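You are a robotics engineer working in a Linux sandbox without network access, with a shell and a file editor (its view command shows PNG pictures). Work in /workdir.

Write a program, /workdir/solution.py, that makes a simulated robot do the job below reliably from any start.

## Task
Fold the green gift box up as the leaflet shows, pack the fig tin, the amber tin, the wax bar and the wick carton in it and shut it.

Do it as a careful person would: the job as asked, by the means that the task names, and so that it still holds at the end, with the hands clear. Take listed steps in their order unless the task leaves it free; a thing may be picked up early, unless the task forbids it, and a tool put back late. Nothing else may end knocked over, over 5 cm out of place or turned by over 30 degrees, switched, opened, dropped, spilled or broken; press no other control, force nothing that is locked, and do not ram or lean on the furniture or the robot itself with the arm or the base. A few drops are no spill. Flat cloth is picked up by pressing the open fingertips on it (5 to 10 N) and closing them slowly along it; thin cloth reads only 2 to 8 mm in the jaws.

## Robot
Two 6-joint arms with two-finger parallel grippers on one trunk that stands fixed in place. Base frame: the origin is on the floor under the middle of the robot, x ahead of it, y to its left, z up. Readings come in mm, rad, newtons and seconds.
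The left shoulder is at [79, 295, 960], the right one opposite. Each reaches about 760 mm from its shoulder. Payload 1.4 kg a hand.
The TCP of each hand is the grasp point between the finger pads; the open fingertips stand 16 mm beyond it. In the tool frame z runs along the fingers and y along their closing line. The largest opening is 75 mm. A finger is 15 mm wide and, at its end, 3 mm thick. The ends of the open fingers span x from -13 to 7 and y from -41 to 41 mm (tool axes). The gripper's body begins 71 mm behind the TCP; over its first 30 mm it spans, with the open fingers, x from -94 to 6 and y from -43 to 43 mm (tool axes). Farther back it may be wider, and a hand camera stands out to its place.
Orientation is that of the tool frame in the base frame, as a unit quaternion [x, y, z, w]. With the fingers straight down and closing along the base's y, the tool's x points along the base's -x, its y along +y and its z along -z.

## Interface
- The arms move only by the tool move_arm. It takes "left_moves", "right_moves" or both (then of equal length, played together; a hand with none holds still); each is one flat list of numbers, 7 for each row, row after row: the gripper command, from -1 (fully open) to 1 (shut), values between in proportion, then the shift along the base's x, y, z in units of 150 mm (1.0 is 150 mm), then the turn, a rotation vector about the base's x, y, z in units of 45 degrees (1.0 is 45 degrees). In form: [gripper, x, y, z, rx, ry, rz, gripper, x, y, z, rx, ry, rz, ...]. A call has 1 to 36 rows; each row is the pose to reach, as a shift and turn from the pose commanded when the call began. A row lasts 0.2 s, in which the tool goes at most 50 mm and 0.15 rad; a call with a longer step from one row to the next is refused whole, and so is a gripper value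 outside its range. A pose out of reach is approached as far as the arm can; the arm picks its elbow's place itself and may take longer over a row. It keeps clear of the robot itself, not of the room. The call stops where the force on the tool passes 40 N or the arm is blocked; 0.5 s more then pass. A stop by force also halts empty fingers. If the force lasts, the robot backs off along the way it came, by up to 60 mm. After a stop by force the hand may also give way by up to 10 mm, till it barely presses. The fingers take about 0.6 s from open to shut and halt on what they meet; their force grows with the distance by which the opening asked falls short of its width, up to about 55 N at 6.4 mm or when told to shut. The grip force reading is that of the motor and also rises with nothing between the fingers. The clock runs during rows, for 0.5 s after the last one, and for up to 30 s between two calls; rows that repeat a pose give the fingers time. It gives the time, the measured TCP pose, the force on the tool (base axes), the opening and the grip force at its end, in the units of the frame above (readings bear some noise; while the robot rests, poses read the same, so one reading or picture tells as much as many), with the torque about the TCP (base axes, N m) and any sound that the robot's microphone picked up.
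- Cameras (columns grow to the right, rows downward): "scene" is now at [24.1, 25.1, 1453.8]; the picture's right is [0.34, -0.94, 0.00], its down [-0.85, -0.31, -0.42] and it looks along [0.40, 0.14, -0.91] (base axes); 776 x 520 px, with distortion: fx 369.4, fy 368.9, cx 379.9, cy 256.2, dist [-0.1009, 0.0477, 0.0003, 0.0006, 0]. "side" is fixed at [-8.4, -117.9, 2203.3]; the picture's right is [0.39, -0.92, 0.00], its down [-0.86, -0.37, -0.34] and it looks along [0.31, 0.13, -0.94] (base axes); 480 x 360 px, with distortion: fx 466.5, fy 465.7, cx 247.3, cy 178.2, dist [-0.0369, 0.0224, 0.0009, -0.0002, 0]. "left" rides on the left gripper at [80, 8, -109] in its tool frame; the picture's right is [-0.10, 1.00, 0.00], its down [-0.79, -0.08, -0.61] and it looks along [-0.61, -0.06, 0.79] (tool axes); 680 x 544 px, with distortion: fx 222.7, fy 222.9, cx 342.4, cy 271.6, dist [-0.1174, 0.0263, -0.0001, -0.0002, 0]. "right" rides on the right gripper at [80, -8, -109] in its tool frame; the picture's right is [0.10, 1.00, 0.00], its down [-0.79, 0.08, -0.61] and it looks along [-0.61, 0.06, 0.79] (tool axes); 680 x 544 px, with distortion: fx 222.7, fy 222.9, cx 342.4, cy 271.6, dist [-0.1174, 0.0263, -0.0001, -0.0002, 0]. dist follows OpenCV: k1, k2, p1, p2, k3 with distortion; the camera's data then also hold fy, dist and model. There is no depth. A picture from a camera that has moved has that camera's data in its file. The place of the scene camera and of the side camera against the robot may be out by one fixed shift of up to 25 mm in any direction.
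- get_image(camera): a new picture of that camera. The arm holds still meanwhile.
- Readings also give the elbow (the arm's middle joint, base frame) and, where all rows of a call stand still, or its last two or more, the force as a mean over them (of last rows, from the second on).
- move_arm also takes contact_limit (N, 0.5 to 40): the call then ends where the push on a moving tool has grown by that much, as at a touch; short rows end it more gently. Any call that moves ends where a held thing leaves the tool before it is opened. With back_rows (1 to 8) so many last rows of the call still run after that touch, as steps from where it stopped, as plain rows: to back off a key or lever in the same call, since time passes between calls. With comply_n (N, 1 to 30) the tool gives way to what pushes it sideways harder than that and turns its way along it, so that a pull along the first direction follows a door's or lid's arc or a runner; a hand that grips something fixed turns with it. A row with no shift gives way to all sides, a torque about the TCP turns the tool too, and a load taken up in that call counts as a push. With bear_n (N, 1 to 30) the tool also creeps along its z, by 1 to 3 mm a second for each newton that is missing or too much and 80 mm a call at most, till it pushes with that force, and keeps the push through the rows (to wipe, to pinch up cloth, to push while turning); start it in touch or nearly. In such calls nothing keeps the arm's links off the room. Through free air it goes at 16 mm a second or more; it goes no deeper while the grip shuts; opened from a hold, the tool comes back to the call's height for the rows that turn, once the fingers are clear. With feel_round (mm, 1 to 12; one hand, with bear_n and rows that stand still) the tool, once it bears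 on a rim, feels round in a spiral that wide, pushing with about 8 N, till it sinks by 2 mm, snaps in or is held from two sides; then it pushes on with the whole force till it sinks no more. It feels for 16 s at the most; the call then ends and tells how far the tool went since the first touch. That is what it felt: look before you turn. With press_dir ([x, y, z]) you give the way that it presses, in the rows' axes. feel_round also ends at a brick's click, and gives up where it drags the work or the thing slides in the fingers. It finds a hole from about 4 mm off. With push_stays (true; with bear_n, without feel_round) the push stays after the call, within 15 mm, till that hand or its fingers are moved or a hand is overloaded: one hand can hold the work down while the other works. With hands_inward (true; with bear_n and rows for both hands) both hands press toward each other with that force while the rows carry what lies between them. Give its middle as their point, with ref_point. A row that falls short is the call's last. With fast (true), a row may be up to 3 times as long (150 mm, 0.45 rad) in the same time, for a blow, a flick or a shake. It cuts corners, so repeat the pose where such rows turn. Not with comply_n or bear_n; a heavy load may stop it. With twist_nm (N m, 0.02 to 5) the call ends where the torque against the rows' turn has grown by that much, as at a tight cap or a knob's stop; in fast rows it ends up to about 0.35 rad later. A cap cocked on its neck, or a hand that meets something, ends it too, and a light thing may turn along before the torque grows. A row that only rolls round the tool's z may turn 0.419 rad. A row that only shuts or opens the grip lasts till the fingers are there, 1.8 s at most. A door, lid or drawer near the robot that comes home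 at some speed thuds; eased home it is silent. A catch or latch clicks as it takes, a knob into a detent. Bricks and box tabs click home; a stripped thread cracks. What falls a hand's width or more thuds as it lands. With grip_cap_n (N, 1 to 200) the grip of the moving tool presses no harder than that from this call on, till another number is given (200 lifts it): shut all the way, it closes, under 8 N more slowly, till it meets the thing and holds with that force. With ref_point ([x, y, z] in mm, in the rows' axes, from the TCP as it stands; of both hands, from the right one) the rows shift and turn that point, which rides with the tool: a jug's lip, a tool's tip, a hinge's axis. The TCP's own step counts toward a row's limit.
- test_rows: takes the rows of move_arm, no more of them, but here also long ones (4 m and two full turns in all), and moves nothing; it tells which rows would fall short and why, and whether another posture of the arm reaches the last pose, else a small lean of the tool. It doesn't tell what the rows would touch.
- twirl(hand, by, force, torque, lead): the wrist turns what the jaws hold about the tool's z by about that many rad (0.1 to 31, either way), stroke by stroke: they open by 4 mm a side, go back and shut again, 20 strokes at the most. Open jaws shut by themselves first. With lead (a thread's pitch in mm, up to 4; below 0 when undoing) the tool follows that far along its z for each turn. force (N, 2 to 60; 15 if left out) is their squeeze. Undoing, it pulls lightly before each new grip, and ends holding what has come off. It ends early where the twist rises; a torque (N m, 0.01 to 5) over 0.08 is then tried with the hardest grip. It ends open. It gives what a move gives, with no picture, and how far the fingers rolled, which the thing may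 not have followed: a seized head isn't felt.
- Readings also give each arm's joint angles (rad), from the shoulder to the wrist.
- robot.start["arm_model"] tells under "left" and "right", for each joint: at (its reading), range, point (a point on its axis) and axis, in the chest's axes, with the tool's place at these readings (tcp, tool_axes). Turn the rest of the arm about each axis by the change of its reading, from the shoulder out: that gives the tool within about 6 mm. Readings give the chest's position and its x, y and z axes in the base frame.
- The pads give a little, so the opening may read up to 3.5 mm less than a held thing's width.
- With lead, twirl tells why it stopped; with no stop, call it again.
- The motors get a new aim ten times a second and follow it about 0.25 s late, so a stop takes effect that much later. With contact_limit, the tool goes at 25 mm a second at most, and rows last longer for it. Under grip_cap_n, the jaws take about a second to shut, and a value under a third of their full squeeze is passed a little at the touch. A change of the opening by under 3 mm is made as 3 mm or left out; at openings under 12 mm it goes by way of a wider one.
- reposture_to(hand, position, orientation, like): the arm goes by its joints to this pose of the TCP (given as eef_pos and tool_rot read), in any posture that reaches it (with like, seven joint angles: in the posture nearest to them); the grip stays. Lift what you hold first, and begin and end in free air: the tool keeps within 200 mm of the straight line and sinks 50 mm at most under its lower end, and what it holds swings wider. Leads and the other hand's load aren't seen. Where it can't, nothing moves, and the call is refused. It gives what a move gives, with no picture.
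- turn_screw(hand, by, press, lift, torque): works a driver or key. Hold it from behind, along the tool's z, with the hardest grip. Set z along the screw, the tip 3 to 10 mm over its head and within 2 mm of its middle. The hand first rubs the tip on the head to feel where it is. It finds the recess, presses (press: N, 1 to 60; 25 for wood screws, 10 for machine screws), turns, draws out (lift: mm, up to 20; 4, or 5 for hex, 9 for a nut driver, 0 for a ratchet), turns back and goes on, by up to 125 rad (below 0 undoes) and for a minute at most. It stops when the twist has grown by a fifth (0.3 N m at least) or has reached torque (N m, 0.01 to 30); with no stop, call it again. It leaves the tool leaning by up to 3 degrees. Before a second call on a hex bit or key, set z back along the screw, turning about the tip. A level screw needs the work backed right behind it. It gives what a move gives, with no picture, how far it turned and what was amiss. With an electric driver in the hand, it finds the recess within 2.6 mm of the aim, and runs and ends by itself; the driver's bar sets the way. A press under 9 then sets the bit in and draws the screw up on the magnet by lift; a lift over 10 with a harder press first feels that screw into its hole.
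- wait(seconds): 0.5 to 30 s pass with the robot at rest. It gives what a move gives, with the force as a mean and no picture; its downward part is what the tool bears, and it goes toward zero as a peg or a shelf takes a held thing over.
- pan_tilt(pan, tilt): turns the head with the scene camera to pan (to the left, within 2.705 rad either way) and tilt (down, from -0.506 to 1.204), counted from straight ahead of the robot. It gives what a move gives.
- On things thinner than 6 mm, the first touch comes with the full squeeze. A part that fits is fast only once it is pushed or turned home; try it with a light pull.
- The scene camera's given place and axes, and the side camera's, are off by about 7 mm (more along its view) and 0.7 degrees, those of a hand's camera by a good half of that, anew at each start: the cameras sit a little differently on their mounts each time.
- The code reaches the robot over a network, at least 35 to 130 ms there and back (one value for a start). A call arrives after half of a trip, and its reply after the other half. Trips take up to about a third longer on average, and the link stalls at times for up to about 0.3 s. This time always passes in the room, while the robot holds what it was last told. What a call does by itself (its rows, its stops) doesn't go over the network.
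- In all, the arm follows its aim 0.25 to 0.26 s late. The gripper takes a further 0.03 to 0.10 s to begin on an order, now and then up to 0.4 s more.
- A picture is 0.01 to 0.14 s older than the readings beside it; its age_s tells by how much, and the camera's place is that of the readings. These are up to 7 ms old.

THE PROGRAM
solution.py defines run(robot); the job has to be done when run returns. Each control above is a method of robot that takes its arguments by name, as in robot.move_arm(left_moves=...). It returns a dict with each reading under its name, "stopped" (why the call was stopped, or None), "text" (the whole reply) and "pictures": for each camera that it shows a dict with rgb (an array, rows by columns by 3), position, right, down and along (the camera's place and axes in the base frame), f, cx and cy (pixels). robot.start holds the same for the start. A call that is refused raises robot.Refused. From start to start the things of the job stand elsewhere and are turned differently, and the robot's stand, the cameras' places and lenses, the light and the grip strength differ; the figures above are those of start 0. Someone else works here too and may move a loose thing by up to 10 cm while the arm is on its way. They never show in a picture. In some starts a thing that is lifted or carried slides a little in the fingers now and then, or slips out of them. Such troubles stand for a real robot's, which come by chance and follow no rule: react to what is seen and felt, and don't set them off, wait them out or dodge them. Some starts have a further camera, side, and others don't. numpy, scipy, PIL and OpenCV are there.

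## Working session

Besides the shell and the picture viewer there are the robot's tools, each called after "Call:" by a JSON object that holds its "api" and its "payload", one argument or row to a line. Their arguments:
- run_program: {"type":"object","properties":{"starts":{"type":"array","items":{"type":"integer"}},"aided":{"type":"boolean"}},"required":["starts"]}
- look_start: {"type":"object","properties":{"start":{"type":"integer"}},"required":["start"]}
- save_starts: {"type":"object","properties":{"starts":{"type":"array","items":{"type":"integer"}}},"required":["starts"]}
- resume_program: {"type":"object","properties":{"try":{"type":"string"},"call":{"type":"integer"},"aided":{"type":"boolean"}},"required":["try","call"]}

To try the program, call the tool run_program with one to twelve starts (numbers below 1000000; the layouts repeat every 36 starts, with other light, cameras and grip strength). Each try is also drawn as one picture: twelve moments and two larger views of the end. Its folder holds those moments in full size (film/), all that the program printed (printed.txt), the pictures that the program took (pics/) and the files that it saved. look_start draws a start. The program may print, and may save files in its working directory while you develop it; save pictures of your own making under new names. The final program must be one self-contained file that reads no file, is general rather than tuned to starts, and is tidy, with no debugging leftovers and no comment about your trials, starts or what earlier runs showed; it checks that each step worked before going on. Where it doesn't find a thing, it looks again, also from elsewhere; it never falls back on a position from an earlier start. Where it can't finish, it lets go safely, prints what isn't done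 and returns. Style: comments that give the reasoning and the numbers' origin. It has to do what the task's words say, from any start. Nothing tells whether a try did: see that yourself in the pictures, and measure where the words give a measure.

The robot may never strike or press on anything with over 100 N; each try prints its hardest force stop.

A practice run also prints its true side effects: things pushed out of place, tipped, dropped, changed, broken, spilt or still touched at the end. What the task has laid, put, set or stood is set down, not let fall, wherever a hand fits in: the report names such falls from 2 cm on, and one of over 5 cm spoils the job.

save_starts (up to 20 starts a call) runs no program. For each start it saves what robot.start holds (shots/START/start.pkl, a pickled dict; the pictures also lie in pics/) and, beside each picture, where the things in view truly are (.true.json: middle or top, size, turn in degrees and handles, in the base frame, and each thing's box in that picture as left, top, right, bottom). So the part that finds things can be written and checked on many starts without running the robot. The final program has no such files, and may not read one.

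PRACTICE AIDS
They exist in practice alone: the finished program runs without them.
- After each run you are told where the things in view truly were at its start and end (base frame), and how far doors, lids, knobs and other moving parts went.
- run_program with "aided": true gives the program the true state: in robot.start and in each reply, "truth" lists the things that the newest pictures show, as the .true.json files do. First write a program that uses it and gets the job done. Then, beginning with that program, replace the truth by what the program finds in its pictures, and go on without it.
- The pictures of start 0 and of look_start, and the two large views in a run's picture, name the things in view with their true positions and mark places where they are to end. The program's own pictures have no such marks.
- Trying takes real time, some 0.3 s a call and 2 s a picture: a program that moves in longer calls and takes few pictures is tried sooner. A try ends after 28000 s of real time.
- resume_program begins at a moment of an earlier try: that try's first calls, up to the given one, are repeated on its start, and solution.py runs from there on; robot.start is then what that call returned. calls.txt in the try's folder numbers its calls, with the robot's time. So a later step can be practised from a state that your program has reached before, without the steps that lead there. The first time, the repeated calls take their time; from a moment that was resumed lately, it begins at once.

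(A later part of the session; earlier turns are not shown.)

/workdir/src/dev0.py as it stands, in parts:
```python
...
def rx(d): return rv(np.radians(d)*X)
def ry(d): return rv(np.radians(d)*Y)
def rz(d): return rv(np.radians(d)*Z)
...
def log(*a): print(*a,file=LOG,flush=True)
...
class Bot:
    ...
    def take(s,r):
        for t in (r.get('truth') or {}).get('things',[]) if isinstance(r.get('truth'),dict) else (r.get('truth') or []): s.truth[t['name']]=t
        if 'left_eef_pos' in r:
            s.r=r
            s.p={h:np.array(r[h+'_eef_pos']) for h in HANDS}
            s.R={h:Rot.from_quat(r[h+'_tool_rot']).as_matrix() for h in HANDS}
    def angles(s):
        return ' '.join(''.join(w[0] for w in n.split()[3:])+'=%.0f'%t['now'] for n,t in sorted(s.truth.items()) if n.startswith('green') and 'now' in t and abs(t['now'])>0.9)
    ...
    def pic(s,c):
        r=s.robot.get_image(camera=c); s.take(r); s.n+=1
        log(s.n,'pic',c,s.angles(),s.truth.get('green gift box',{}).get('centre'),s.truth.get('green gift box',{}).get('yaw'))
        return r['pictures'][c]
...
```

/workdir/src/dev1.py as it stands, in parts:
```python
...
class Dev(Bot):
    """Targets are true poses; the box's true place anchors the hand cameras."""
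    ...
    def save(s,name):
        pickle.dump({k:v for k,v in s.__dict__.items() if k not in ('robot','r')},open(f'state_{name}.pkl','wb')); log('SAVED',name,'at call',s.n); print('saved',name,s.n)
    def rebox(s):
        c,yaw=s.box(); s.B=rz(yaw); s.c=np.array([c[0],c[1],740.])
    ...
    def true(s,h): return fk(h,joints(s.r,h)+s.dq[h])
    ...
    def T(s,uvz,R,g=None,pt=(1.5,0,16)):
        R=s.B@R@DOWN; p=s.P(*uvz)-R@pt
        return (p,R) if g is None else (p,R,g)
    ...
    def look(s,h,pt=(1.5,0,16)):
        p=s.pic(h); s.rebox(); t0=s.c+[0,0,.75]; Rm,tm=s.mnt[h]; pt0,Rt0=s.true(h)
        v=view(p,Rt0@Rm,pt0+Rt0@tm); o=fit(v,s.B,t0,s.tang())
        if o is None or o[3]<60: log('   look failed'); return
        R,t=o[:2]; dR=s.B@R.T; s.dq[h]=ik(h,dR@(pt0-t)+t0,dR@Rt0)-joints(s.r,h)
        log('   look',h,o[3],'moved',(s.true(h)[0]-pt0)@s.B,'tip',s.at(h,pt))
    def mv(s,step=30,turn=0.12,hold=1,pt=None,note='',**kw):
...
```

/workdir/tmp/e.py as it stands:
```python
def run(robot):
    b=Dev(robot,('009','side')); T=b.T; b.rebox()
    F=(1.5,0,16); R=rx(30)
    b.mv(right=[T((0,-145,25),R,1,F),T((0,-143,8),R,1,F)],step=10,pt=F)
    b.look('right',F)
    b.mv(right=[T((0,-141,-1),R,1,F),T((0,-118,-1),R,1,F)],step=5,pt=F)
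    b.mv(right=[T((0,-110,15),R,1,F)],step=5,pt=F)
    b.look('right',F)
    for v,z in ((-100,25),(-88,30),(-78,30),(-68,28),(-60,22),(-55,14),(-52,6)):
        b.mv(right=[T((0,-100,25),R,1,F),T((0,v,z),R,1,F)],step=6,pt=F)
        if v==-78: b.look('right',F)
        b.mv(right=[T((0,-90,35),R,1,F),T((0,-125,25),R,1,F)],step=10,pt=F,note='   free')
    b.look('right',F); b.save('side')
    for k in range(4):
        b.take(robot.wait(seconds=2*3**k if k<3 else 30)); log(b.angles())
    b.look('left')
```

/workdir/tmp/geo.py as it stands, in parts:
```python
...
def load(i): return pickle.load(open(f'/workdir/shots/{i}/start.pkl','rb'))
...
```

```bash
cd /workdir && cat src/vis0.py && cat tmp/m.py && cat L mk.sh && ls tmp
```

```text
CARD=1.5
def _both(half): return half+[(u,-v) for u,v in half[::-1]]
def _mirror(poly): return [(u,-v) for u,v in poly[::-1]]
_SIDE=[(-62.7,86.2),(62.7,86.2),(62.7,135.1),(-62.7,135.1)]
_FEAR=[(-121,90),(-62.7,90),(-62.7,133.5),(-103.5,133.5),(-121,124.2)]
_BEAR=[(62.7,90),(117,90),(117,124.2),(99.5,133.4),(62.7,133.4)]
_WING=[(120.5,82.1),(231.4,82.1),(215.3,122.7),(167,122.7),(150,115.5),(137,106.3),(125.5,93)]
PANELS={
 'base':(None,(0,0),(0,0),[(-65.5,-86.2),(65.5,-86.2),(65.5,86.2),(-65.5,86.2)]),
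 'ls':('base',(0,86.2),(1,0),_SIDE),'rs':('base',(0,-86.2),(-1,0),_mirror(_SIDE)),
 'lfe':('ls',(-62.7,0),(0,1),_FEAR),'rfe':('rs',(-62.7,0),(0,1),_mirror(_FEAR)),
 'lbe':('ls',(62.7,0),(0,-1),_BEAR),'rbe':('rs',(62.7,0),(0,-1),_mirror(_BEAR)),
 'fw':('base',(-65.5,0),(0,1),[(-114.1,-86.2),(-65.5,-86.2),(-65.5,86.2),(-114.1,86.2)]),
 'wt':('fw',(-114.1,0),(0,1),[(-120,-84),(-114.1,-84),(-114.1,84),(-120,84)]),
 'iw':('wt',(-120,0),(0,1),[(-165.8,-81.2),(-120,-84),(-120,84),(-165.8,81.2),(-165.8,65),(-168,63),(-168,31),(-165.8,29),(-165.8,-29),(-168,-31),(-168,-63),(-165.8,-65)]),
 'bw':('base',(65.5,0),(0,-1),[(65.5,-84.5),(114,-84.5),(114,84.5),(65.5,84.5)]),
 'l':('bw',(114,0),(0,-1),[(114,-82.1),(237.2,-82.1),(237.2,82.1),(114,82.1)]),
 'llw':('l',(0,82.1),(1,0),_WING),'rlw':('l',(0,-82.1),(-1,0),_mirror(_WING)),
 'lf':('l',(237.2,0),(0,-1),[(237.2,-77),(277.3,-65.5),(277.3,65.5),(237.2,77)]),
}
def project(p,X):
    X=np.asarray(X,float)-p['position']
    z=np.maximum(X@p['along'],1e-3); x=X@p['right']/z; y=X@p['down']/z
    k1,k2,p1,p2,k3=p['dist']; r2=np.minimum(x*x+y*y,9)
    s=1+k1*r2+k2*r2*r2+k3*r2**3
    xd=x*s+2*p1*x*y+p2*(r2+2*x*x); yd=y*s+p1*(r2+2*y*y)+2*p2*x*y
    return np.stack([p['f']*xd+p['cx'],p['fy']*yd+p['cy']],-1)
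def frames(ang):
    F={'base':(np.eye(3),np.zeros(3))}
    for n,(par,pt,ax,_) in PANELS.items():
        if par is None: continue
        R0,t0=F[par]; R=cv2.Rodrigues(np.radians(ang.get(n,0.))*np.array([*ax,0.]))[0]; p=np.array([*pt,0.])
        F[n]=(R0@R,R0@(p-R@p)+t0)
    return F
def inpoly(poly,q):
    poly=np.asarray(poly,float); a=poly; b=np.roll(poly,-1,0)
    x=q[:,0,None]; y=q[:,1,None]
    with np.errstate(all='ignore'):
        c=((a[:,1]>y)!=(b[:,1]>y))&(x<(b[:,0]-a[:,0])*(y-a[:,1])/(b[:,1]-a[:,1])+a[:,0])
    return c.sum(1)%2==1
def _edges(step=4.):
    out=[]
    for n,(_,_,_,poly) in PANELS.items():
        poly=np.array(poly,float)
        for k,(a,b) in enumerate(zip(poly,np.roll(poly,-1,0))):
            L=np.linalg.norm(b-a)
            if L<5: continue
            t=(b-a)/L; m=max(1,int((L-3)/step))
            for s in (np.arange(m)+.5)/m*(L-3)+1.5: out.append((n,a+s*t,t,k))
    return np.array([o[0] for o in out]),np.array([[*o[1],0] for o in out]),np.array([[*o[2],0] for o in out]),np.array([o[3] for o in out])
E_NAME,E_PT,E_TAN,E_IDX=_edges()
def hits(F,eye,X,skip=None):
    """Whether the rays from eye through X meet a panel: before X, and anywhere."""
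    d=X-eye; before=np.zeros(len(X),bool); anyw=before.copy()
    for n,(R,t) in F.items():
        e=(eye-t)@R; dl=d@R
        with np.errstate(all='ignore'): s=-e[2]/dl[:,2]
        ok=inpoly(PANELS[n][3],e[:2]+dl[:,:2]*s[:,None])&(s>0)
        if skip is not None: ok&=skip!=n
        anyw|=ok; before|=ok&((1-s)*np.linalg.norm(d,axis=1)>2)
    return before,anyw
def greenness(rgb):
    f=rgb.astype(np.float32); s=f[::4,::4].reshape(-1,3); m=s.mean(1)
    ok=(m>np.percentile(m,60))&(s.max(1)<245)&(np.ptp(s,axis=1)<0.3*m)
    w=np.median(s[ok]/m[ok,None],axis=0); f=cv2.GaussianBlur(f/w.astype(np.float32),(0,0),0.7)
    return f
def fit(pic,R,t,ang,free=(),reach=(30,14,6,3,3),sig=(15,4),debug=None):
    """R,t: blank to base frame as the picture's data have it."""
    f=greenness(pic['rgb']); H,W=f.shape[:2]; ang=dict(ang); R0,t0,ang0=R.copy(),t.copy(),dict(ang)
    eye0=pic['position']
    for L in reach:
        F=frames(ang); eye=(eye0-t)@R
        P=E_PT.copy(); Xb=np.zeros_like(P); Tb=Xb.copy(); Nb=Xb.copy(); cosv=np.zeros(len(P))
        for n,(Rn,tn) in F.items():
            k=E_NAME==n; e=(eye-tn)@Rn; P[k,2]=np.sign(e[2])*CARD/2
            Xb[k]=P[k]@Rn.T+tn; Tb[k]=E_TAN[k]@Rn.T; Nb[k]=np.cross(E_TAN[k],[0,0,1.])@Rn.T
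        Xw=Xb@R.T+t; uv=project(pic,Xw); tu=project(pic,Xw+Tb@R.T)-uv; nu=project(pic,Xw+Nb@R.T)-uv
        nn=np.stack([tu[:,1],-tu[:,0]],1)/np.maximum(np.linalg.norm(tu,axis=1),1e-9)[:,None]
        sc=(nn*nu).sum(1); nn*=np.sign(sc)[:,None]; sc=np.abs(sc)
        dist=np.linalg.norm(Xw-eye0,axis=1); pix=dist/pic['f']
        ok=(uv[:,0]>4)&(uv[:,0]<W-5)&(uv[:,1]>4)&(uv[:,1]<H-5)&((Xw-eye0)@pic['along']>0.4*dist)&(sc*pix>0.12)
        ok&=~hits(F,eye,Xb,E_NAME)[0]
        for px in (1.5,3.5): ok&=~hits(F,eye,Xb+Nb*(px/np.maximum(sc,0.05))[:,None])[1]
        k=np.where(ok)[0]
        if len(k)<10: return None
        s=np.arange(-L-3,L+3.1,0.5); m=(uv[k,None]+nn[k,None]*s[None,:,None]).astype(np.float32)
        pr=cv2.remap(f,m[...,0],m[...,1],cv2.INTER_LINEAR,borderMode=cv2.BORDER_REPLICATE)
        d=pr[...,1]-pr[...,0]; g=d/(pr[...,1]+pr[...,0]+10); br=pr.mean(2)
        def side(a): return (a[:,:-12]+a[:,1:-11]+a[:,2:-10])/3,(a[:,10:-2]+a[:,11:-1]+a[:,12:])/3
        gi,go=side(g); bi,bo=side(br); ss=s[6:-6]
        grad=(d[:,4:-8]+d[:,5:-7]-d[:,7:-5]-d[:,8:-4])/(bi+10)
        score=grad*((gi>0.14)&(go<0.09)&(bo>1.15*bi))*np.exp(-0.5*(ss/L)**2)
        j=score.argmax(1); good=(score.max(1)>0.05)&(j>0)&(j<len(ss)-1); i=np.where(good)[0]; j=j[good]
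        a,b,c=grad[i,j-1],grad[i,j],grad[i,j+1]
        off=ss[j]+0.5*np.clip(0.5*(a-c)/np.minimum(a-2*b+c,-1e-6),-1,1)
        seen=len(k); k=k[good]; tgt=uv[k]+nn[k]*off[:,None]; nk=nn[k]; names=E_NAME[k]; Pk=P[k]
        if len(k)<10: return None
        def res(x):
            a=dict(ang); a.update({n:ang[n]+x[6+i] for i,n in enumerate(free)}); Fx=frames(a) if free else F; Xk=np.zeros_like(Pk)
            for n in set(names): Xk[names==n]=Pk[names==n]@Fx[n][0].T+Fx[n][1]
            Rx=cv2.Rodrigues(np.radians(x[3:6]))[0]; tx=Rx@(t-eye0)+eye0+x[:3]; Rx=Rx@R
            r=((project(pic,Xk@Rx.T+tx)-tgt)*nk).sum(1)
            dR=Rx@R0.T
            return r,np.r_[(tx-eye0-dR@(t0-eye0))/sig[0],np.degrees(cv2.Rodrigues(dR)[0].ravel())/sig[1],[(a[n]-ang0[n])/25 for n in free]],Rx,tx,a
        x=np.zeros(6+len(free)); cs=max(0.7,L/5)
        for it in range(4):
            r,pri=res(x)[:2]; w=1/np.sqrt(1+(r/(cs*(3 if it==0 else 1)))**2)/cs/2
            J=np.stack([(np.r_[(q:=res(x+0.01*e))[0]*w,q[1]]-np.r_[r*w,pri])/0.01 for e in np.eye(len(x))],1)
            x-=np.linalg.solve(J.T@J,J.T@np.r_[r*w,pri])
        r,_,R,t,ang=res(x)
    if debug is not None: debug.update(k=k,r=r,tgt=tgt,uv=uv[ok],n=nk,sc=sc[k],sd=np.sqrt(np.diag(np.linalg.inv(J.T@J))))
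    return R,t,ang,int((np.abs(r)<1.2).sum()),seen
def draw(pic,R,t,ang,sc=2):
    im=cv2.resize(np.clip(pic['rgb']*1.5,0,255).astype(np.uint8),None,fx=sc,fy=sc,interpolation=cv2.INTER_CUBIC)
    for n,(Rn,tn) in frames(ang).items():
        poly=np.array(PANELS[n][3],float); e=(((pic['position']-t)@R)-tn)@Rn
        pts=np.vstack([np.linspace(a,b,8) for a,b in zip(poly,np.roll(poly,-1,0))])
        X=(np.c_[pts,np.full(len(pts),np.sign(e[2])*CARD/2)]@Rn.T+tn)@R.T+t
        uv=np.clip((project(pic,X)+.5)*sc-.5,-5000,5000)
        cv2.polylines(im,[(uv*16).astype(np.int32)],True,(255,0,255),1,cv2.LINE_AA,4)
    return im
def mount(h):
    s=1 if h=='left' else -1
    Rc=np.array([[-0.097*s,0.9953,0],[-0.7873,-0.0767*s,-0.6118],[-0.6089,-0.0594*s,0.791]]).T
    U,_,V=np.linalg.svd(Rc); return U@V,np.array([80,7.8*s,-109.5])
def view(pic,R,t):
    q=dict(pic); q['position']=t; q['right'],q['down'],q['along']=R.T; return q
F_OUT=[(6,41.4,11.6),(6,42.4,6.6),(6,43.2,1.6),(6,44.1,-3.4),(6,44.9,-8.4),(6,46.4,-13.4),(6,50.6,-23.4),(6,54.8,-33.4)]
F_IN=[(-7.1,37.5,11.5),(-11.3,37.5,6.7),(-15.7,37.5,2.1),(-19.3,37.5,-3.3),(-26,37.5,-14.6),(-33.1,37.5,-25.5)]
F_END=[(6,38.4,15.9),(6,39.6,15.9)]
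def finger_points(width=75):
    P=[];N=[]
    for poly,n,m in ((F_OUT,(0,1,0),3),(F_IN,(-1,0,1),3),(F_END,(0,0,1),3)):
        poly=np.array(poly,float)
        for a,b in zip(poly,poly[1:]):
            for s in (np.arange(m)+.5)/m: P.append((a+s*(b-a),(b-a)/np.linalg.norm(b-a),n))
    P=np.array(P,float); P[:,0,1]-=(75-width)/2
    return np.concatenate([P,P*[1,-1,1]])
def fingers(pic,h,width=75,debug=None):
    R0,t0=mount(h); P=finger_points(width); G=np.log(cv2.GaussianBlur(pic['rgb'][...,1].astype(np.float32),(0,0),0.8)+15)
    def proj(x,Q): return project(view(pic,cv2.Rodrigues(np.radians(x[3:]))[0]@R0,t0+x[:3]),Q)
    x=np.zeros(6); uv=proj(x,P[:,0]); tu=proj(x,P[:,0]+P[:,1])-uv; nn=np.c_[tu[:,1],-tu[:,0]]/np.linalg.norm(tu,axis=1)[:,None]
    nn*=np.sign((nn*(proj(x,P[:,0]+P[:,2])-uv)).sum(1))[:,None]
    def at(m): m=m.astype(np.float32); return cv2.remap(G,m[...,0],m[...,1],cv2.INTER_LINEAR)
    c=uv.mean(0); cand=np.array([(a,b,s) for a in np.arange(-18,19,1.5) for b in np.arange(-21,22,1.5) for s in np.arange(0.92,1.09,0.02)])
    m=c+(uv-c)*cand[:,2,None,None]+cand[:,None,:2]
    tgt=m[np.clip(at(m+1.5*nn)-at(m-1.5*nn),-0.1,0.3).sum(1).argmax()]
    for L in (3,2,2):
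        s=np.arange(-L-1,L+1.1,0.5); pr=np.exp(at(tgt[:,None]+nn[:,None]*s[None,:,None])); gr=pr[:,4:]-pr[:,:-4]
        j=gr.argmax(1); i=np.arange(len(j)); ok=(j>0)&(j<gr.shape[1]-1)&(gr[i,j]>0.1*pr[i,j]); j=np.clip(j,1,gr.shape[1]-2)
        a,b,c=gr[i,j-1],gr[i,j],gr[i,j+1]; e=tgt+nn*(s[2:-2][j]+0.25*np.clip((a-c)/np.minimum(a-2*b+c,-1e-6),-2,2))[:,None]
        for it in range(4):
            f=lambda x:((proj(x,P[:,0])-e)*nn).sum(1)*ok
            r=f(x); w=1/np.sqrt(1+(r/0.5)**2) if it or L<3 else np.ones(len(r)); w=w/0.7
            J=np.stack([(f(x+0.01*d)-r)/0.01*w for d in np.eye(6)],1); S=np.diag(1/np.array([3,3,3,.3,.3,.3])**2)
            x-=np.linalg.solve(J.T@J+S,J.T@(r*w)+S@x)
        tgt=proj(x,P[:,0])
    r=f(x)
    if debug is not None: debug.update(r=r,ok=ok,x=x,sc=((proj(x,P[:,0]+P[:,2])-tgt)*nn).sum(1),uv=tgt)
    return cv2.Rodrigues(np.radians(x[3:]))[0]@R0,t0+x[:3],(ok&(np.abs(r)<1)).mean()
import sys,cv2,numpy as np,glob
# usage: m.py run cols scale names...   (hand pictures are turned upright)
run=sorted(glob.glob(f'/workdir/runs/{sys.argv[1]}*'))[-1]; cols=int(sys.argv[2]); sc=float(sys.argv[3]); names=sys.argv[4:]
fs=sorted(glob.glob(run+'/pics/*.png'))
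if names and names[0].startswith('last'): fs=fs[-int(names[0][4:]):]
elif names: fs=[f for n in names for f in fs if n in f.split('/')[-1]]
else: fs=[f for f in fs if '/000_' not in f]
ims=[]
for f in fs:
    im=cv2.imread(f)
    if 'left' in f or 'right' in f: im=im[::-1,::-1]
    elif 'scene' in f: im=im[:,48:728]
    im=np.clip(im*min(2.0,150/np.percentile(im,75)),0,255).astype(np.uint8)
    im=cv2.resize(im,(int(680*sc),int(544*sc)),interpolation=cv2.INTER_AREA if sc<1 else cv2.INTER_CUBIC)
    cv2.putText(im,f.split('/')[-1][:-4],(4,18),0,0.6,(0,255,255),2); ims.append(im)
while len(ims)%cols: ims.append(ims[0]*0)
cv2.imwrite('/workdir/tmp/a.png',np.vstack([np.hstack(ims[i:i+cols]) for i in range(0,len(ims),cols)]))
#!/bin/sh
d=$(ls -d /workdir/runs/${1}* | tail -1); cut -c1-${2:-200} $d/log.txt
cat /workdir/src/dev0.py /workdir/src/vis0.py /workdir/src/dev1.py /workdir/tmp/e.py > /workdir/solution.py
a.png
an.py
b.png
e.py
fcal.py
geo.py
kin0.py
lib.py
log.txt
m.py
mont.py
mont0.png
mont1.png
mont2.png
outline.py
true.pkl
```

View /workdir/start0/pics/000_scene.png

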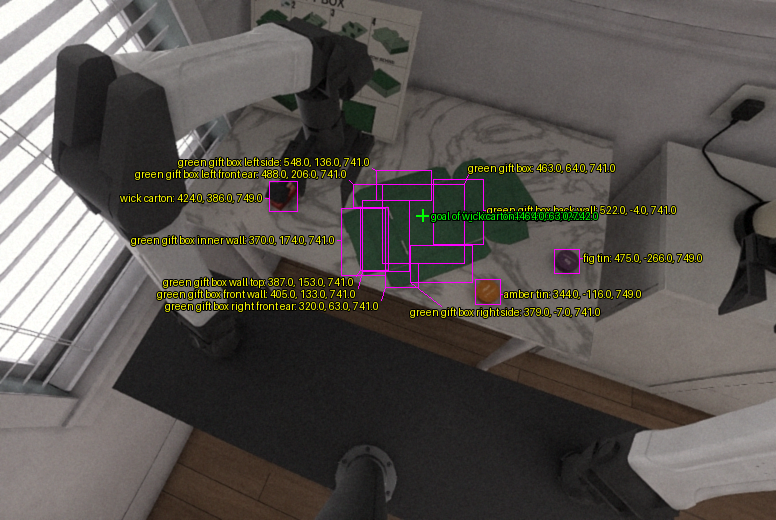

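```bash
cd /workdir && ls pics start0 start0/pics shots/13 shots/13/pics; cat shots/13/pics/000_scene.true.json | python3 -c "
import json,sys
d=json.load(sys.stdin)
for t in (d if isinstance(d,list) else d['things']): print({k:v for k,v in t.items() if k!='box'})
" | cut -c1-420; ./L 010 | cut -c1-170 | tail -30
```

```text
pics:

shots/13:
pics
start.pkl

shots/13/pics:
000_left.json
000_left.png
000_left.true.json
000_right.json
000_right.png
000_right.true.json
000_scene.json
000_scene.png
000_scene.true.json
000_side.json
000_side.png
000_side.true.json

start0:
pics

start0/pics:
000_left.json
000_left.png
000_right.json
000_right.png
000_scene.json
000_scene.png
000_side.json
000_side.png
{'name': 'green gift box', 'centre': [398.0, -27.0, 741.0], 'size': [172.0, 131.0, 2.0], 'yaw': -88.0, 'tilt': 0, 'foot_top_z': [740.0, 742.0]}
{'name': 'fig tin', 'centre': [269.0, -210.0, 749.0], 'size': [49.0, 49.0, 19.0], 'yaw': -6.0, 'tilt': 0, 'foot_top_z': [740.0, 759.0]}
{'name': 'green gift box inside', 'top': [400.0, -27.0, 742.0], 'size': [146.0, 96.0], 'yaw': -88.0}
{'name': 'amber tin', 'centre': [400.0, -235.0, 749.0], 'size': [49.0, 49.0, 19.0], 'yaw': 120.0, 'tilt': 0, 'foot_top_z': [740.0, 759.0]}
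{'name': 'wax bar', 'centre': [327.0, 194.0, 749.0], 'size': [70.0, 36.0, 18.0], 'yaw': -88.0, 'tilt': 0, 'foot_top_z': [740.0, 758.0]}
{'name': 'wick carton', 'centre': [246.0, 240.0, 749.0], 'size': [88.0, 30.0, 18.0], 'yaw': -96.0, 'tilt': 0, 'foot_top_z': [740.0, 758.0]}
{'name': 'green gift box right side', 'centre': [403.0, -138.0, 741.0], 'moves': 'turns', 'axis': [-1.0, -0.04, 0.0], 'pivot': [402.0, -113.0, 741.0], 'now': -0.0, 'shut_open': [90.0, 0.0]}
{'name': 'green gift box right front ear', 'centre': [311.0, -141.0, 741.0], 'handles': [[288.0, -138.0, 741.0]], 'moves': 'turns', 'axis': [-0.04, 1.0, 0.0], 'pivot': [340.0, -141.0, 741.0], 'now': -0.0, 'shut_open': [90.0, 0.0]}
{'name': 'green gift box left side', 'centre': [394.0, 83.0, 741.0], 'moves': 'turns', 'axis': [1.0, 0.04, 0.0], 'pivot': [395.0, 59.0, 741.0], 'now': -0.0, 'shut_open': [90.0, 0.0]}
{'name': 'green gift box left front ear', 'centre': [302.0, 80.0, 741.0], 'handles': [[280.0, 69.0, 741.0]], 'moves': 'turns', 'axis': [-0.04, 1.0, 0.0], 'pivot': [331.0, 82.0, 741.0], 'now': -0.0, 'shut_open': [90.0, 0.0]}
{'name': 'green gift box right back ear', 'centre': [492.0, -134.0, 741.0], 'handles': [[512.0, -129.0, 741.0]], 'moves': 'turns', 'axis': [0.04, -1.0, 0.0], 'pivot': [465.0, -136.0, 741.0], 'now': 0.0, 'shut_open': [90.0, 0.0]}
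{'name': 'green gift box front wall', 'centre': [308.0, -31.0, 741.0], 'moves': 'turns', 'axis': [-0.04, 1.0, 0.0], 'pivot': [333.0, -30.0, 741.0], 'now': -0.0, 'shut_open': [90.0, 0.0]}
{'name': 'green gift box left back ear', 'centre': [483.0, 87.0, 741.0], 'handles': [[504.0, 78.0, 741.0]], 'moves': 'turns', 'axis': [0.04, -1.0, 0.0], 'pivot': [457.0, 86.0, 741.0], 'now': 0.0, 'shut_open': [90.0, 0.0]}
{'name': 'green gift box wall top', 'centre': [281.0, -32.0, 741.0], 'moves': 'turns', 'axis': [-0.04, 1.0, 0.0], 'pivot': [284.0, -32.0, 741.0], 'now': -0.0, 'shut_open': [90.0, 0.0]}
{'name': 'green gift box inner wall', 'centre': [254.0, -33.0, 741.0], 'handles': [[239.0, -33.0, 741.0]], 'moves': 'turns', 'axis': [-0.04, 1.0, 0.0], 'pivot': [278.0, -32.0, 741.0], 'now': -0.0, 'shut_open': [90.0, 0.0]}
{'name': 'green gift box back wall', 'centre': [488.0, -24.0, 741.0], 'moves': 'turns', 'axis': [0.04, -1.0, 0.0], 'pivot': [464.0, -25.0, 741.0], 'now': -0.0, 'shut_open': [90.0, 0.0]}
   look right 131 moved [-0.3  3.8  1.8] tip [  -1.9 -137.8   10.1]
20  r aim [   0. -118.   -1.] is [  -3.3 -131.5   -2.2] F [-2.  -6.8  5.7] w 0.0   ls=1 rs=5
21  r aim [   0. -110.   15.] is [  -2.1 -130.5    5.6] F [ 0.2 -5.1 -1.3] w 0.0   ls=1 rs=13
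22 pic right ls=1 rs=13 [398.0, -27.0, 741.0] -88.0
   look right 119 moved [-1.1 -3.  -2.2] tip [  -3.2 -133.4    3.4]
23  r aim [   0. -100.   25.] is [  -3.9 -130.1   12.3] F [-0.3 -7.8 -2.5] w 0.0   ls=1 rs=23
24    free r aim [   0. -125.   25.] is [  -3.4 -129.7   22.1] F [ 0.6  0.4 -0.1] w 0.0   ls=1 rs=12
25  r aim [ -0. -88.  30.] is [  0.3 -89.9  28.2] F [-0.3 -1.2 -1.2] w 0.0   ls=1 rs=12
26    free r aim [   0. -125.   25.] is [  -0.1 -125.4   25.8] F [0.2 0.1 0.8] w 0.0   ls=1 rs=12
27  r aim [  0. -78.  30.] is [ -0.6 -78.1  28.4] F [-0.3 -0.8 -0.7] w 0.0   ls=1 rs=12
28 pic right ls=1 rs=12 [399.0, -28.0, 741.0] -88.0
   look right 131 moved [ 0.8 -1.9  1.4] tip [ -0.9 -79.1  29.7]
29    free r aim [   0. -125.   25.] is [  -1.1 -125.8   24.4] F [-0.4  0.1  0.6] w 0.0   ls=1 rs=12
30  r aim [  0. -68.  28.] is [ -1.3 -67.8  27.4] F [-1.4 -1.2  0.6] w 0.0   ls=1 rs=12
31    free r aim [   0. -125.   25.] is [  -2.2 -125.2   24.8] F [-0.9  0.1  1. ] w 0.0   ls=1 rs=12
32  r aim [  0. -60.  22.] is [ -1.5 -60.8  21.7] F [-2.7 -0.3  1.2] w 0.0   ls=1 rs=12
33    free r aim [   0. -125.   25.] is [  -3.5 -126.6   22.4] F [-1.5  1.3  0.7] w 0.0   ls=1 rs=12
34  r aim [ -0. -55.  14.] is [ -0.5 -54.3  15.3] F [-3.  -2.4  1.7] w 0.0   ls=1 rs=12
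35    free r aim [   0. -125.   25.] is [   0.5 -125.4   26.2] F [0.1 0.7 1.7] w 0.0   ls=1 rs=12
36  r aim [  0. -52.   6.] is [ -0.6 -52.3   5.7] F [-3.1 -2.   1.5] w 0.0   ls=1 rs=12
37    free r aim [   0. -125.   25.] is [  -1.6 -125.6   21.9] F [0.1 1.  0.7] w 0.0   ls=1 rs=12
38 pic right ls=1 rs=12 [399.0, -29.0, 741.0] -88.0
   look right 129 moved [1.4 4.3 0.4] tip [  -0.2 -120.2   22.4]
SAVED side at call 38
ls=1 rs=12
ls=1 rs=12
ls=1 rs=12
ls=1 rs=12
39 pic left ls=1 rs=12 [400.0, -31.0, 741.0] -89.0
   look left 178 moved [ 0.1 -0.1  1.7] tip [-1.1 66.9  3.7]
```

```bash
cd /workdir && cat > tmp/e.py <<'EOF'
def run(robot):
    b=Dev(robot,('010','side')); T=b.T; b.rebox()
    RL=rz(-90)@ry(-30)
    b.mv(left=[T((0,65,15),RL,1),T((0,12,15),RL,1),T((0,12,-18),RL,1)],step=10)
    R=rx(42); r=38
    arc=lambda a,r=38:(0,-86.2-r*np.cos(np.radians(a)),1+r*np.sin(np.radians(a)))
    b.mv(right=[T((0,-150,25),R,1),T((0,-148,8),R,1)],step=10)
    b.look('right')
    b.mv(right=[T((0,-142,2),R,1),T((0,-124,2),R,1)],step=5)
    a0=5
    for a in (45,70,95,115,135,155):
        b.mv(right=[T(arc(x),R,1) for x in range(a0,a+1,10)]+[T(arc(a),R,1)],step=8)
        if a in (45,115): b.look('right')
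        a0=max(5,a-75)
        b.mv(right=[T(arc(x),R,1) for x in range(a,a0-1,-10)],step=10,note='   free')
    b.look('right'); b.save('side')
    for k in range(2):
        b.take(robot.wait(seconds=20)); log(b.angles())
    b.pic('scene')
EOF
sh mk.sh
```

```text
(no output)
```

Call:
{"api": "resume_program", "payload": {
  "try": "010_start13",
  "call": 38,
  "aided": true
}}

```text
start 13: the program ran to its end; ended at 137 s after 22 calls; force stops 0; side effects: gift is still touched; gift right side is still touched; picture: runs/011_start13/film.png
truly, at the start (base frame, mm): green gift box middle [398.0, -27.0, 741.0], turned -88.0 degrees; fig tin middle [269.0, -210.0, 749.0], turned -6.0 degrees; green gift box inside top [400.0, -27.0, 742.0], turned -88.0 degrees; amber tin middle [400.0, -235.0, 749.0], turned 120.0 degrees; wax bar middle [327.0, 194.0, 749.0], turned -88.0 degrees; wick carton middle [246.0, 240.0, 749.0], turned -96.0 degrees; green gift box right side middle [403.0, -138.0, 741.0], turned to -0.0 degrees (shut 90.0, open 0.0); green gift box right front ear middle [311.0, -141.0, 741.0], turned to -0.0 degrees (shut 90.0, open 0.0); green gift box left side middle [394.0, 83.0, 741.0], turned to -0.0 degrees (shut 90.0, open 0.0); green gift box left front ear middle [302.0, 80.0, 741.0], turned to -0.0 degrees (shut 90.0, open 0.0); green gift box right back ear middle [492.0, -134.0, 741.0], turned to 0.0 degrees (shut 90.0, open 0.0); green gift box front wall middle [308.0, -31.0, 741.0], turned to -0.0 degrees (shut 90.0, open 0.0); green gift box left back ear middle [483.0, 87.0, 741.0], turned to 0.0 degrees (shut 90.0, open 0.0); green gift box wall top middle [281.0, -32.0, 741.0], turned to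 -0.0 degrees (shut 90.0, open 0.0); green gift box inner wall middle [254.0, -33.0, 741.0], turned to -0.0 degrees (shut 90.0, open 0.0); green gift box back wall middle [488.0, -24.0, 741.0], turned to -0.0 degrees (shut 90.0, open 0.0)
truly, at the end (base frame, mm): green gift box middle [400.0, -31.0, 741.0], turned -89.0 degrees; fig tin middle [269.0, -210.0, 749.0], turned -6.0 degrees; green gift box inside top [402.0, -30.0, 742.0], turned -89.0 degrees; amber tin middle [400.0, -235.0, 749.0], turned 120.0 degrees; wax bar middle [327.0, 194.0, 749.0], turned -88.0 degrees; wick carton middle [246.0, 240.0, 749.0], turned -96.0 degrees; green gift box right side middle [402.0, -117.0, 766.0], turned to 89.0 degrees (shut 90.0, open 0.0); green gift box front wall middle [310.0, -33.0, 741.0], turned to 0.0 degrees (shut 90.0, open 0.0); green gift box left side middle [398.0, 80.0, 742.0], turned to 1.3 degrees (shut 90.0, open 0.0); green gift box right front ear middle [310.0, -120.0, 765.0], turned to -1.1 degrees (shut 90.0, open 0.0); green gift box right back ear middle [491.0, -116.0, 765.0], turned to -1.1 degrees (shut 90.0, open 0.0); green gift box back wall middle [490.0, -29.0, 741.0], turned to 0.0 degrees (shut 90.0, open 0.0); green gift box wall top middle [283.0, -33.0, 741.0], turned to -0.0 degrees (shut 90.0, open 0.0); green gift box left front ear middle [306.0, 78.0, 742.0], turned to 0.0 degrees (shut 90.0, open 0.0); green gift box left back ear middle [487.0, 82.0, 742.0], turned to 0.0 degrees (shut 90.0, open 0.0); green gift box inner wall middle [256.0, -34.0, 741.0], turned to -0.0 degrees (shut 90.0, open 0.0)
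truly, parts that move: green gift box right side turns from 90 (shut) to 0 (open) degrees: -0 at the start, -0 to 138.6 on the way, 89 at the end; green gift box right front ear turns from 90 (shut) to 0 (open) degrees: -0 at the start, -5.4 to -0 on the way, -1.1 at the end; green gift box left side turns from 90 (shut) to 0 (open) degrees: -0 at the start, -0 to 1.3 on the way, 1.3 at the end; green gift box left front ear turns from 90 (shut) to 0 (open) degrees: -0 at the start, -0 to -0 on the way, 0 at the end; green gift box right back ear turns from 90 (shut) to 0 (open) degrees: 0 at the start, -5.4 to 0 on the way, -1.1 at the end; green gift box front wall turns from 90 (shut) to 0 (open) degrees: -0 at the start, -0 to -0 on the way, 0 at the end; green gift box left back ear turns from 90 (shut) to 0 (open) degrees: 0 at the start, 0 to 0 on the way, 0 at the end; green gift box wall top turns from 90 (shut) to 0 (open) degrees: -0 at the start, -0 to -0 on the way, -0 at the end
saved side 57
```

```bash
cd /workdir && ./L | cut -c1-170; python3 tmp/m.py 011 3 0.7 last4
```

```text
39  l aim [ -0.  12. -18.] is [-1.5 13.1  1.7] F [-3.1  5.5 12.7] w 0.0   ls=1 rs=12
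40  r aim [  -0. -148.    8.] is [  -0.7 -147.1    7.2] F [-0.4  0.5  1.9] w 0.0   ls=1 rs=12
41 pic right ls=1 rs=12 [399.0, -29.0, 741.0] -88.0
   look right 128 moved [0.4 2.1 1.1] tip [  -0.3 -145.     8.3]
42  r aim [  -0. -124.    2.] is [  -0.7 -128.7    1.2] F [ 2.5 -3.6 -0.5] w 0.0   ls=1 rs=12
43  r aim [   0.  -113.1   27.9] is [  -0.6 -121.    20.5] F [ 4.  -3.6 -3.7] w 0.0   ls=1 rs=34
44 pic right ls=1 rs=34 [399.0, -29.0, 741.0] -88.0
   look right 119 moved [ 0.  -3.  -1.7] tip [  -0.5 -124.1   18.7]
45    free r aim [  -0.  -124.1    4.3] is [  -1.1 -131.9    1.7] F [-4.3 -1.3  1.5] w 0.0   ls=1 rs=15
46  r aim [  0.  -99.2  36.7] is [  -0.2 -112.6   30. ] F [ 3.  -3.9 -0.9] w 0.0   ls=1 rs=54
47    free r aim [   0.  -123.6    7.6] is [   2.4 -128.2    6. ] F [-0.8  0.1  1.2] w 0.0   ls=1 rs=26
48  r aim [ -0.  -82.9  38.9] is [  0.7 -94.4  29.7] F [ 4.9 -4.1 -1.7] w 0.0   ls=1 rs=76
49    free r aim [  -0.  -120.6   17.1] is [  -0.2 -123.9   15.1] F [-2.6  1.8  1.5] w 0.0   ls=1 rs=37
50  r aim [  0.  -70.1  35.4] is [ -0.6 -78.9  30.5] F [-0.5 -3.9  1. ] w 0.0   ls=1 rs=102
51 pic right ls=1 rs=102 [399.0, -29.0, 741.0] -89.0
   look right 158 moved [-1.6 -1.2  1.6] tip [ -0.7 -80.1  32. ]
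52    free r aim [  -0.  -113.1   27.9] is [  -0.9 -114.9   25.3] F [-4.   2.   0.6] w 0.0   ls=1 rs=53
53  r aim [ -0.  -59.3  27.9] is [ -2.  -64.1  26.4] F [-2.5 -2.7  3.6] w 0.0   ls=1 rs=130
54    free r aim [  -0.  -102.3   35.4] is [  -1.9 -103.5   33.4] F [-3.1  0.4  0.4] w 0.0   ls=1 rs=71
55  r aim [  0.  -51.8  17.1] is [ -2.  -58.7  23.1] F [-3.3 -3.6  5.8] w 0.0   ls=1 rbe=-5 rfe=-5 rs=139
56    free r aim [ -0.  -89.5  38.9] is [ -3.1 -91.5  36. ] F [ 0.   0.7 -1.9] w 0.0   ls=1 rbe=-1 rfe=-1 rs=89
57 pic right ls=1 rbe=-1 rfe=-1 rs=89 [399.0, -30.0, 741.0] -89.0
   look right 157 moved [-1.1  2.4 -0.6] tip [ -4.3 -88.1  35.4]
SAVED side at call 57
ls=1 rbe=-1 rfe=-1 rs=89
ls=1 rbe=-1 rfe=-1 rs=89
58 pic scene ls=1 rbe=-1 rfe=-1 rs=89 [400.0, -31.0, 741.0] -89.0
```

```bash
cd /workdir && cat > tmp/e.py <<'EOF'
def run(robot):
    b=Dev(robot,('011','side')); T=b.T; b.rebox()
    R=rx(42); r=38
    arc=lambda a,r=38:(0,-86.2-r*np.cos(np.radians(a)),1+r*np.sin(np.radians(a)))
    b.mv(right=[T(arc(45),R,1)],step=10,note='   free')
    for a,w in ((135,0),(135,0),(135,25),(150,0),(150,25),(170,0),(200,0),(200,25)):
        b.mv(right=[T(arc(x),R,1) for x in range(55,a+1,15)]+[T(arc(a),R,1)],step=12)
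        if w: b.take(robot.wait(seconds=w)); b.n+=1; log('  held',b.angles())
        if a==200 and not w: b.pic('right')
        b.mv(right=[T(arc(x),R,1) for x in range(min(a,150),44,-15)],step=12,note='   free')
    b.look('right'); b.save('side')
    b.take(robot.wait(seconds=30)); log(b.angles())
    b.pic('scene')
EOF
sh mk.sh
```

```text
(no output)
```

Call:
{"api": "resume_program", "payload": {
  "try": "011_start13",
  "call": 57,
  "aided": true
}}

```text
start 13: the program ran to its end; ended at 244 s after 24 calls; force stops 0; side effects: gift is still touched; picture: runs/012_start13/film.png
truly, at the start (base frame, mm): green gift box middle [398.0, -27.0, 741.0], turned -88.0 degrees; fig tin middle [269.0, -210.0, 749.0], turned -6.0 degrees; green gift box inside top [400.0, -27.0, 742.0], turned -88.0 degrees; amber tin middle [400.0, -235.0, 749.0], turned 120.0 degrees; wax bar middle [327.0, 194.0, 749.0], turned -88.0 degrees; wick carton middle [246.0, 240.0, 749.0], turned -96.0 degrees; green gift box right side middle [403.0, -138.0, 741.0], turned to -0.0 degrees (shut 90.0, open 0.0); green gift box right front ear middle [311.0, -141.0, 741.0], turned to -0.0 degrees (shut 90.0, open 0.0); green gift box left side middle [394.0, 83.0, 741.0], turned to -0.0 degrees (shut 90.0, open 0.0); green gift box left front ear middle [302.0, 80.0, 741.0], turned to -0.0 degrees (shut 90.0, open 0.0); green gift box right back ear middle [492.0, -134.0, 741.0], turned to 0.0 degrees (shut 90.0, open 0.0); green gift box front wall middle [308.0, -31.0, 741.0], turned to -0.0 degrees (shut 90.0, open 0.0); green gift box left back ear middle [483.0, 87.0, 741.0], turned to 0.0 degrees (shut 90.0, open 0.0); green gift box wall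 top middle [281.0, -32.0, 741.0], turned to -0.0 degrees (shut 90.0, open 0.0); green gift box inner wall middle [254.0, -33.0, 741.0], turned to -0.0 degrees (shut 90.0, open 0.0); green gift box back wall middle [488.0, -24.0, 741.0], turned to -0.0 degrees (shut 90.0, open 0.0)
truly, at the end (base frame, mm): green gift box middle [401.0, -32.0, 741.0], turned -89.0 degrees; fig tin middle [269.0, -210.0, 749.0], turned -6.0 degrees; green gift box inside top [403.0, -32.0, 742.0], turned -89.0 degrees; amber tin middle [400.0, -235.0, 749.0], turned 120.0 degrees; wax bar middle [327.0, 194.0, 749.0], turned -88.0 degrees; wick carton middle [246.0, 240.0, 749.0], turned -96.0 degrees; green gift box right side middle [403.0, -115.0, 766.0], turned to 96.1 degrees (shut 90.0, open 0.0); green gift box right back ear middle [485.0, -132.0, 767.0], turned to -42.3 degrees (shut 90.0, open 0.0); green gift box right front ear middle [319.0, -137.0, 767.0], turned to -43.1 degrees (shut 90.0, open 0.0); green gift box front wall middle [311.0, -33.0, 741.0], turned to 0.0 degrees (shut 90.0, open 0.0); green gift box left side middle [399.0, 79.0, 742.0], turned to 1.3 degrees (shut 90.0, open 0.0); green gift box back wall middle [491.0, -30.0, 741.0], turned to 0.0 degrees (shut 90.0, open 0.0); green gift box wall top middle [284.0, -34.0, 741.0], turned to -0.0 degrees (shut 90.0, open 0.0); green gift box left front ear middle [307.0, 77.0, 742.0], turned to -0.0 degrees (shut 90.0, open 0.0); green gift box left back ear middle [489.0, 80.0, 742.0], turned to -0.0 degrees (shut 90.0, open 0.0); green gift box inner wall middle [257.0, -34.0, 741.0], turned to -0.0 degrees (shut 90.0, open 0.0)
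truly, parts that move: green gift box right side turns from 90 (shut) to 0 (open) degrees: -0 at the start, -0 to 160.7 on the way, 96.1 at the end; green gift box right front ear turns from 90 (shut) to 0 (open) degrees: -0 at the start, -75.8 to -0 on the way, -43.1 at the end; green gift box left side turns from 90 (shut) to 0 (open) degrees: -0 at the start, -0 to 1.3 on the way, 1.3 at the end; green gift box left front ear turns from 90 (shut) to 0 (open) degrees: -0 at the start, -0 to -0 on the way, -0 at the end; green gift box right back ear turns from 90 (shut) to 0 (open) degrees: 0 at the start, -74.2 to 0 on the way, -42.3 at the end; green gift box front wall turns from 90 (shut) to 0 (open) degrees: -0 at the start, -0 to -0 on the way, 0 at the end; green gift box left back ear turns from 90 (shut) to 0 (open) degrees: 0 at the start, 0 to 0 on the way, -0 at the end; green gift box wall top turns from 90 (shut) to 0 (open) degrees: -0 at the start, -0 to -0 on the way, -0 at the end
saved side 79
```

```bash
cd /workdir && ./L | cut -c1-170; python3 tmp/m.py 012 3 0.7 last3
```

```text
58    free r aim [  -0.  -113.1   27.9] is [  -0.5 -115.3   27.2] F [-3.3  0.4  0.8] w 0.0   ls=1 rbe=-1 rfe=-1 rs=74
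59  r aim [ -0.  -59.3  27.9] is [  1.  -61.5  29.7] F [-1.9 -1.9  4.5] w 0.0   ls=1 rbe=-1 rfe=-1 rs=126
60    free r aim [  -0.  -113.1   27.9] is [  -0.3 -114.6   27.5] F [-3.3  0.9  0.4] w 0.0   ls=1 rbe=-1 rfe=-1 rs=74
61  r aim [ -0.  -59.3  27.9] is [  0.6 -61.7  28.8] F [-0.  -1.1  2.7] w 0.0   ls=1 rbe=-1 rfe=-1 rs=126
62    free r aim [  -0.  -113.1   27.9] is [  -0.4 -113.3   27.7] F [-3.8  1.1  0.5] w 0.0   ls=1 rbe=-1 rfe=-1 rs=74
63  r aim [ -0.  -59.3  27.9] is [ -0.2 -63.6  28.5] F [-2.2 -1.5  2. ] w 0.0   ls=1 rbe=-1 rfe=-1 rs=125
  held ls=1 rbe=-1 rfe=-1 rs=127
65    free r aim [  -0.  -113.1   27.9] is [   0.6 -113.6   27.8] F [-3.2  0.8  1.1] w 0.0   ls=1 rbe=-1 rfe=-1 rs=74
66  r aim [  0.  -53.3  20. ] is [  0.4 -56.9  24.2] F [-2.1 -2.5  3.4] w 0.0   ls=1 rbe=-2 rfe=-2 rs=137
67    free r aim [  -0.  -113.1   27.9] is [  -0.9 -113.9   27.4] F [-4.1  1.1  2.1] w 0.0   ls=1 rbe=-1 rfe=-1 rs=77
68  r aim [  0.  -53.3  20. ] is [  0.2 -55.6  25.1] F [-2.7 -2.4  4.7] w 0.0   ls=1 rbe=-3 rfe=-3 rs=137
  held ls=1 rbe=-6 rfe=-6 rs=138
70    free r aim [  -0.  -113.1   27.9] is [   0.2 -113.2   26.5] F [-2.2  0.5  1.1] w 0.0   ls=1 rbe=-1 rfe=-1 rs=82
71  r aim [ -0.  -48.8   7.6] is [ -3.  -53.5  20.7] F [-3.9 -6.7  8.5] w 0.0   ls=1 rbe=-16 rfe=-16 rs=144
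72    free r aim [  -0.  -113.1   27.9] is [  -0.9 -113.7   28.1] F [-3.5  0.9  1.2] w 0.0   ls=1 rbe=-3 rfe=-3 rs=84
73  r aim [ -0.  -50.5 -12. ] is [  1.1 -52.3  17.1] F [-4.5 -6.8 12.1] w 0.0   ls=1 rbe=-28 rfe=-28 rs=148
74 pic right ls=1 rbe=-28 rfe=-28 rs=148 [400.0, -31.0, 741.0] -89.0
75    free r aim [  -0.  -113.1   27.9] is [   0.2 -113.7   27.5] F [-3.6  0.2  0.8] w 0.0   ls=1 rbe=-10 rfe=-10 rs=86
76  r aim [ -0.  -50.5 -12. ] is [ -0.1 -51.9  16.1] F [-4.2 -5.5 12.1] w 0.0   ls=1 rbe=-32 rfe=-32 rs=150
  held ls=1 rbe=-74 rfe=-76 rs=161
78    free r aim [  -0.  -113.1   27.9] is [   2.2 -112.8   30.1] F [-1.3  1.2  0.8] w 0.0   ls=1 rbe=-42 rfe=-43 rs=96
79 pic right ls=1 rbe=-42 rfe=-43 rs=96 [401.0, -31.0, 741.0] -89.0
   look right 159 moved [0.4 3.  0.7] tip [   0.6 -108.7   30.8]
SAVED side at call 79
ls=1 rbe=-42 rfe=-43 rs=96
80 pic scene ls=1 rbe=-42 rfe=-43 rs=96 [401.0, -32.0, 741.0] -89.0
```

View /workdir/tmp/a.png

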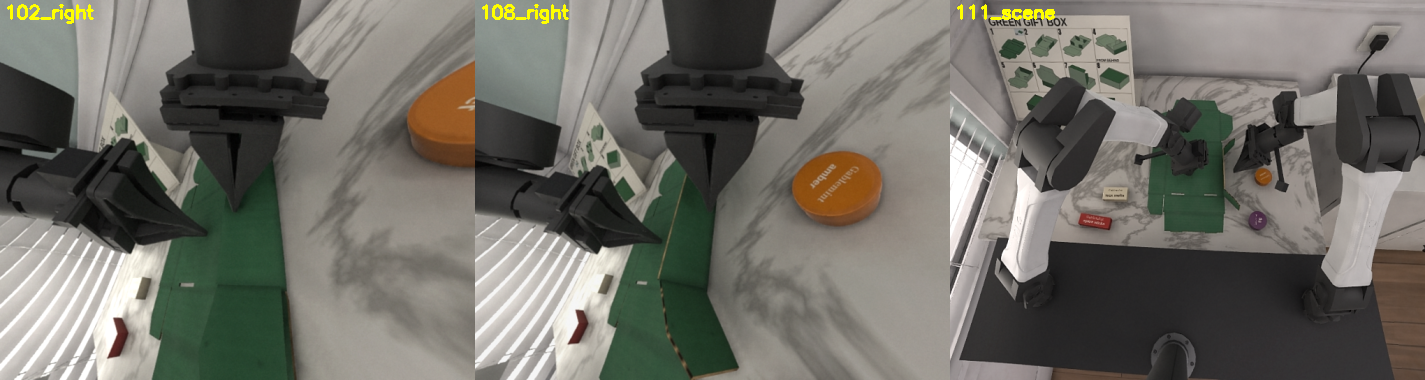

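```bash
cd /workdir && ls runs/009* runs/007*; for r in 007 009; do f=$(ls runs/$r*/*.py | head -1); [ -n "$f" ] && sed -n '/^def run/,$p' $f; done; ./L 009 | cut -c1-150 | head -14; python3 - <<'EOF'
import json,glob
for i in (13,):
  for c in ('scene','side'):
    d=json.load(open(f'/workdir/shots/{i}/pics/000_{c}.true.json'))
    for t in d:
        if 'lid' in t['name']: print({k:v for k,v in t.items() if k!='box'})
    break
EOF
```

```text
runs/007_start13:
calls.txt
film
film.png
log.txt
pics
printed.txt
solution.py
state_held.pkl

runs/009_start13:
calls.txt
film
film.png
log.txt
pics
printed.txt
solution.py
state_side.pkl
def run(robot):
    b=Dev(robot); T=b.T
    RL=rz(-90)@ry(-30); F=(1.5,-37.5,16)
    b.begin(T((0,65,80),RL),T((0,-145,60),rx(10),pt=F))
    b.look('left'); b.look('right',F)
    b.mv(left=T((0,65,15),RL,1),right=T((0,-145,12),rx(10),-1,F),step=15)
    b.look('left'); b.look('right',F)
    b.mv(left=T((0,65,-18),RL,1),step=6)
    b.save('held')
    R=rx(10)
    for p in ((0,-141,5),(0,-141,-2),(0,-130,-2),(0,-118,-2)):
        b.mv(right=T(p,R,-1,F),step=4,pt=F)
    b.look('right',F)
    for p in ((0,-118,4),(0,-118,10),(0,-116,16),(0,-110,22),(0,-100,25),(0,-86,25)):
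        b.mv(right=T(p,R,-1,F),step=3,pt=F)
    b.look('right',F)
    b.mv(right=T((0,-145,25),R,-1,F),step=10,pt=F)
    b.look('right',F)
def run(robot):
    b=Dev(robot,('007','held')); T=b.T
    F=(1.5,-37.5,16)
    for th,push,st in ((3,40,6),(10,40,6),(-3,40,6),(3,55,10)):
        R=rx(th); log('try',th,push,st)
        b.mv(right=[T((0,-145,30),R,-1,F),T((0,-143,8),R,-1,F)],step=10,pt=F)
        b.look('right',F)
        b.mv(right=[T((0,-141,-2),R,-1,F),T((0,-135+push,-2),R,-1,F)],step=5,pt=F)
        b.mv(right=T((0,-135+push,25),R,-1,F),step=st,pt=F)
        if b.tang()['rs']>8: break
    else: return
    b.look('right',F)
    b.mv(right=T((0,-80,25),R,-1,F),step=5,pt=F)
    b.look('right',F)
    b.mv(right=T((0,-145,25),R,-1,F),step=10,pt=F,note='free')
    b.look('right',F); b.save('side')
    for k in range(4):
        b.take(robot.wait(seconds=2*3**k if k<3 else 30)); log(b.angles())
    b.look('left')
try 3 40 6
9  r aim [   0. -143.    8.] is [  -1.3 -142.1    6. ] F [-2.8 -2.1  2.5] w 75.0   
10 pic right  [398.0, -27.0, 741.0] -88.0
   look right 115 moved [ 1.4 -1.5  0.9] tip [   0.  -143.6    6.8]
11  r aim [  0. -95.  -2.] is [  -0.6 -130.7    6.2] F [-2.2 -8.4  4.9] w 75.0   rs=8
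12  r aim [  0. -95.  25.] is [   0.5 -129.7   19.6] F [ 2.7 -6.2 -3. ] w 75.0   ls=1 rs=15
13 pic right ls=1 rs=15 [398.0, -27.0, 743.0] -88.0
   look right 106 moved [ 0.4 -3.9 -7. ] tip [   0.9 -133.4   12. ]
14  r aim [ -0. -80.  25.] is [ -3.7 -84.1  22.6] F [-3.4 -1.3  1. ] w 75.0   ls=1 rs=6
15 pic right ls=1 rs=6 [398.0, -27.0, 741.0] -88.0
   look right 80 moved [2.2 3.2 5.2] tip [ -1.3 -81.3  28.5]
16 free r aim [   0. -145.   25.] is [  -1.1 -147.    22.6] F [ 3.4  1.7 -1.3] w 75.0   ls=1 rs=6
17 pic right ls=1 rs=6 [398.0, -27.0, 741.0] -88.0
   look right 102 moved [-2.7  2.8 -1.1] tip [  -3.6 -144.1   21.3]Traceback (most recent call last):
  File "<stdin>", line 6, in <module>
TypeError: string indices must be integers, not 'str'
```

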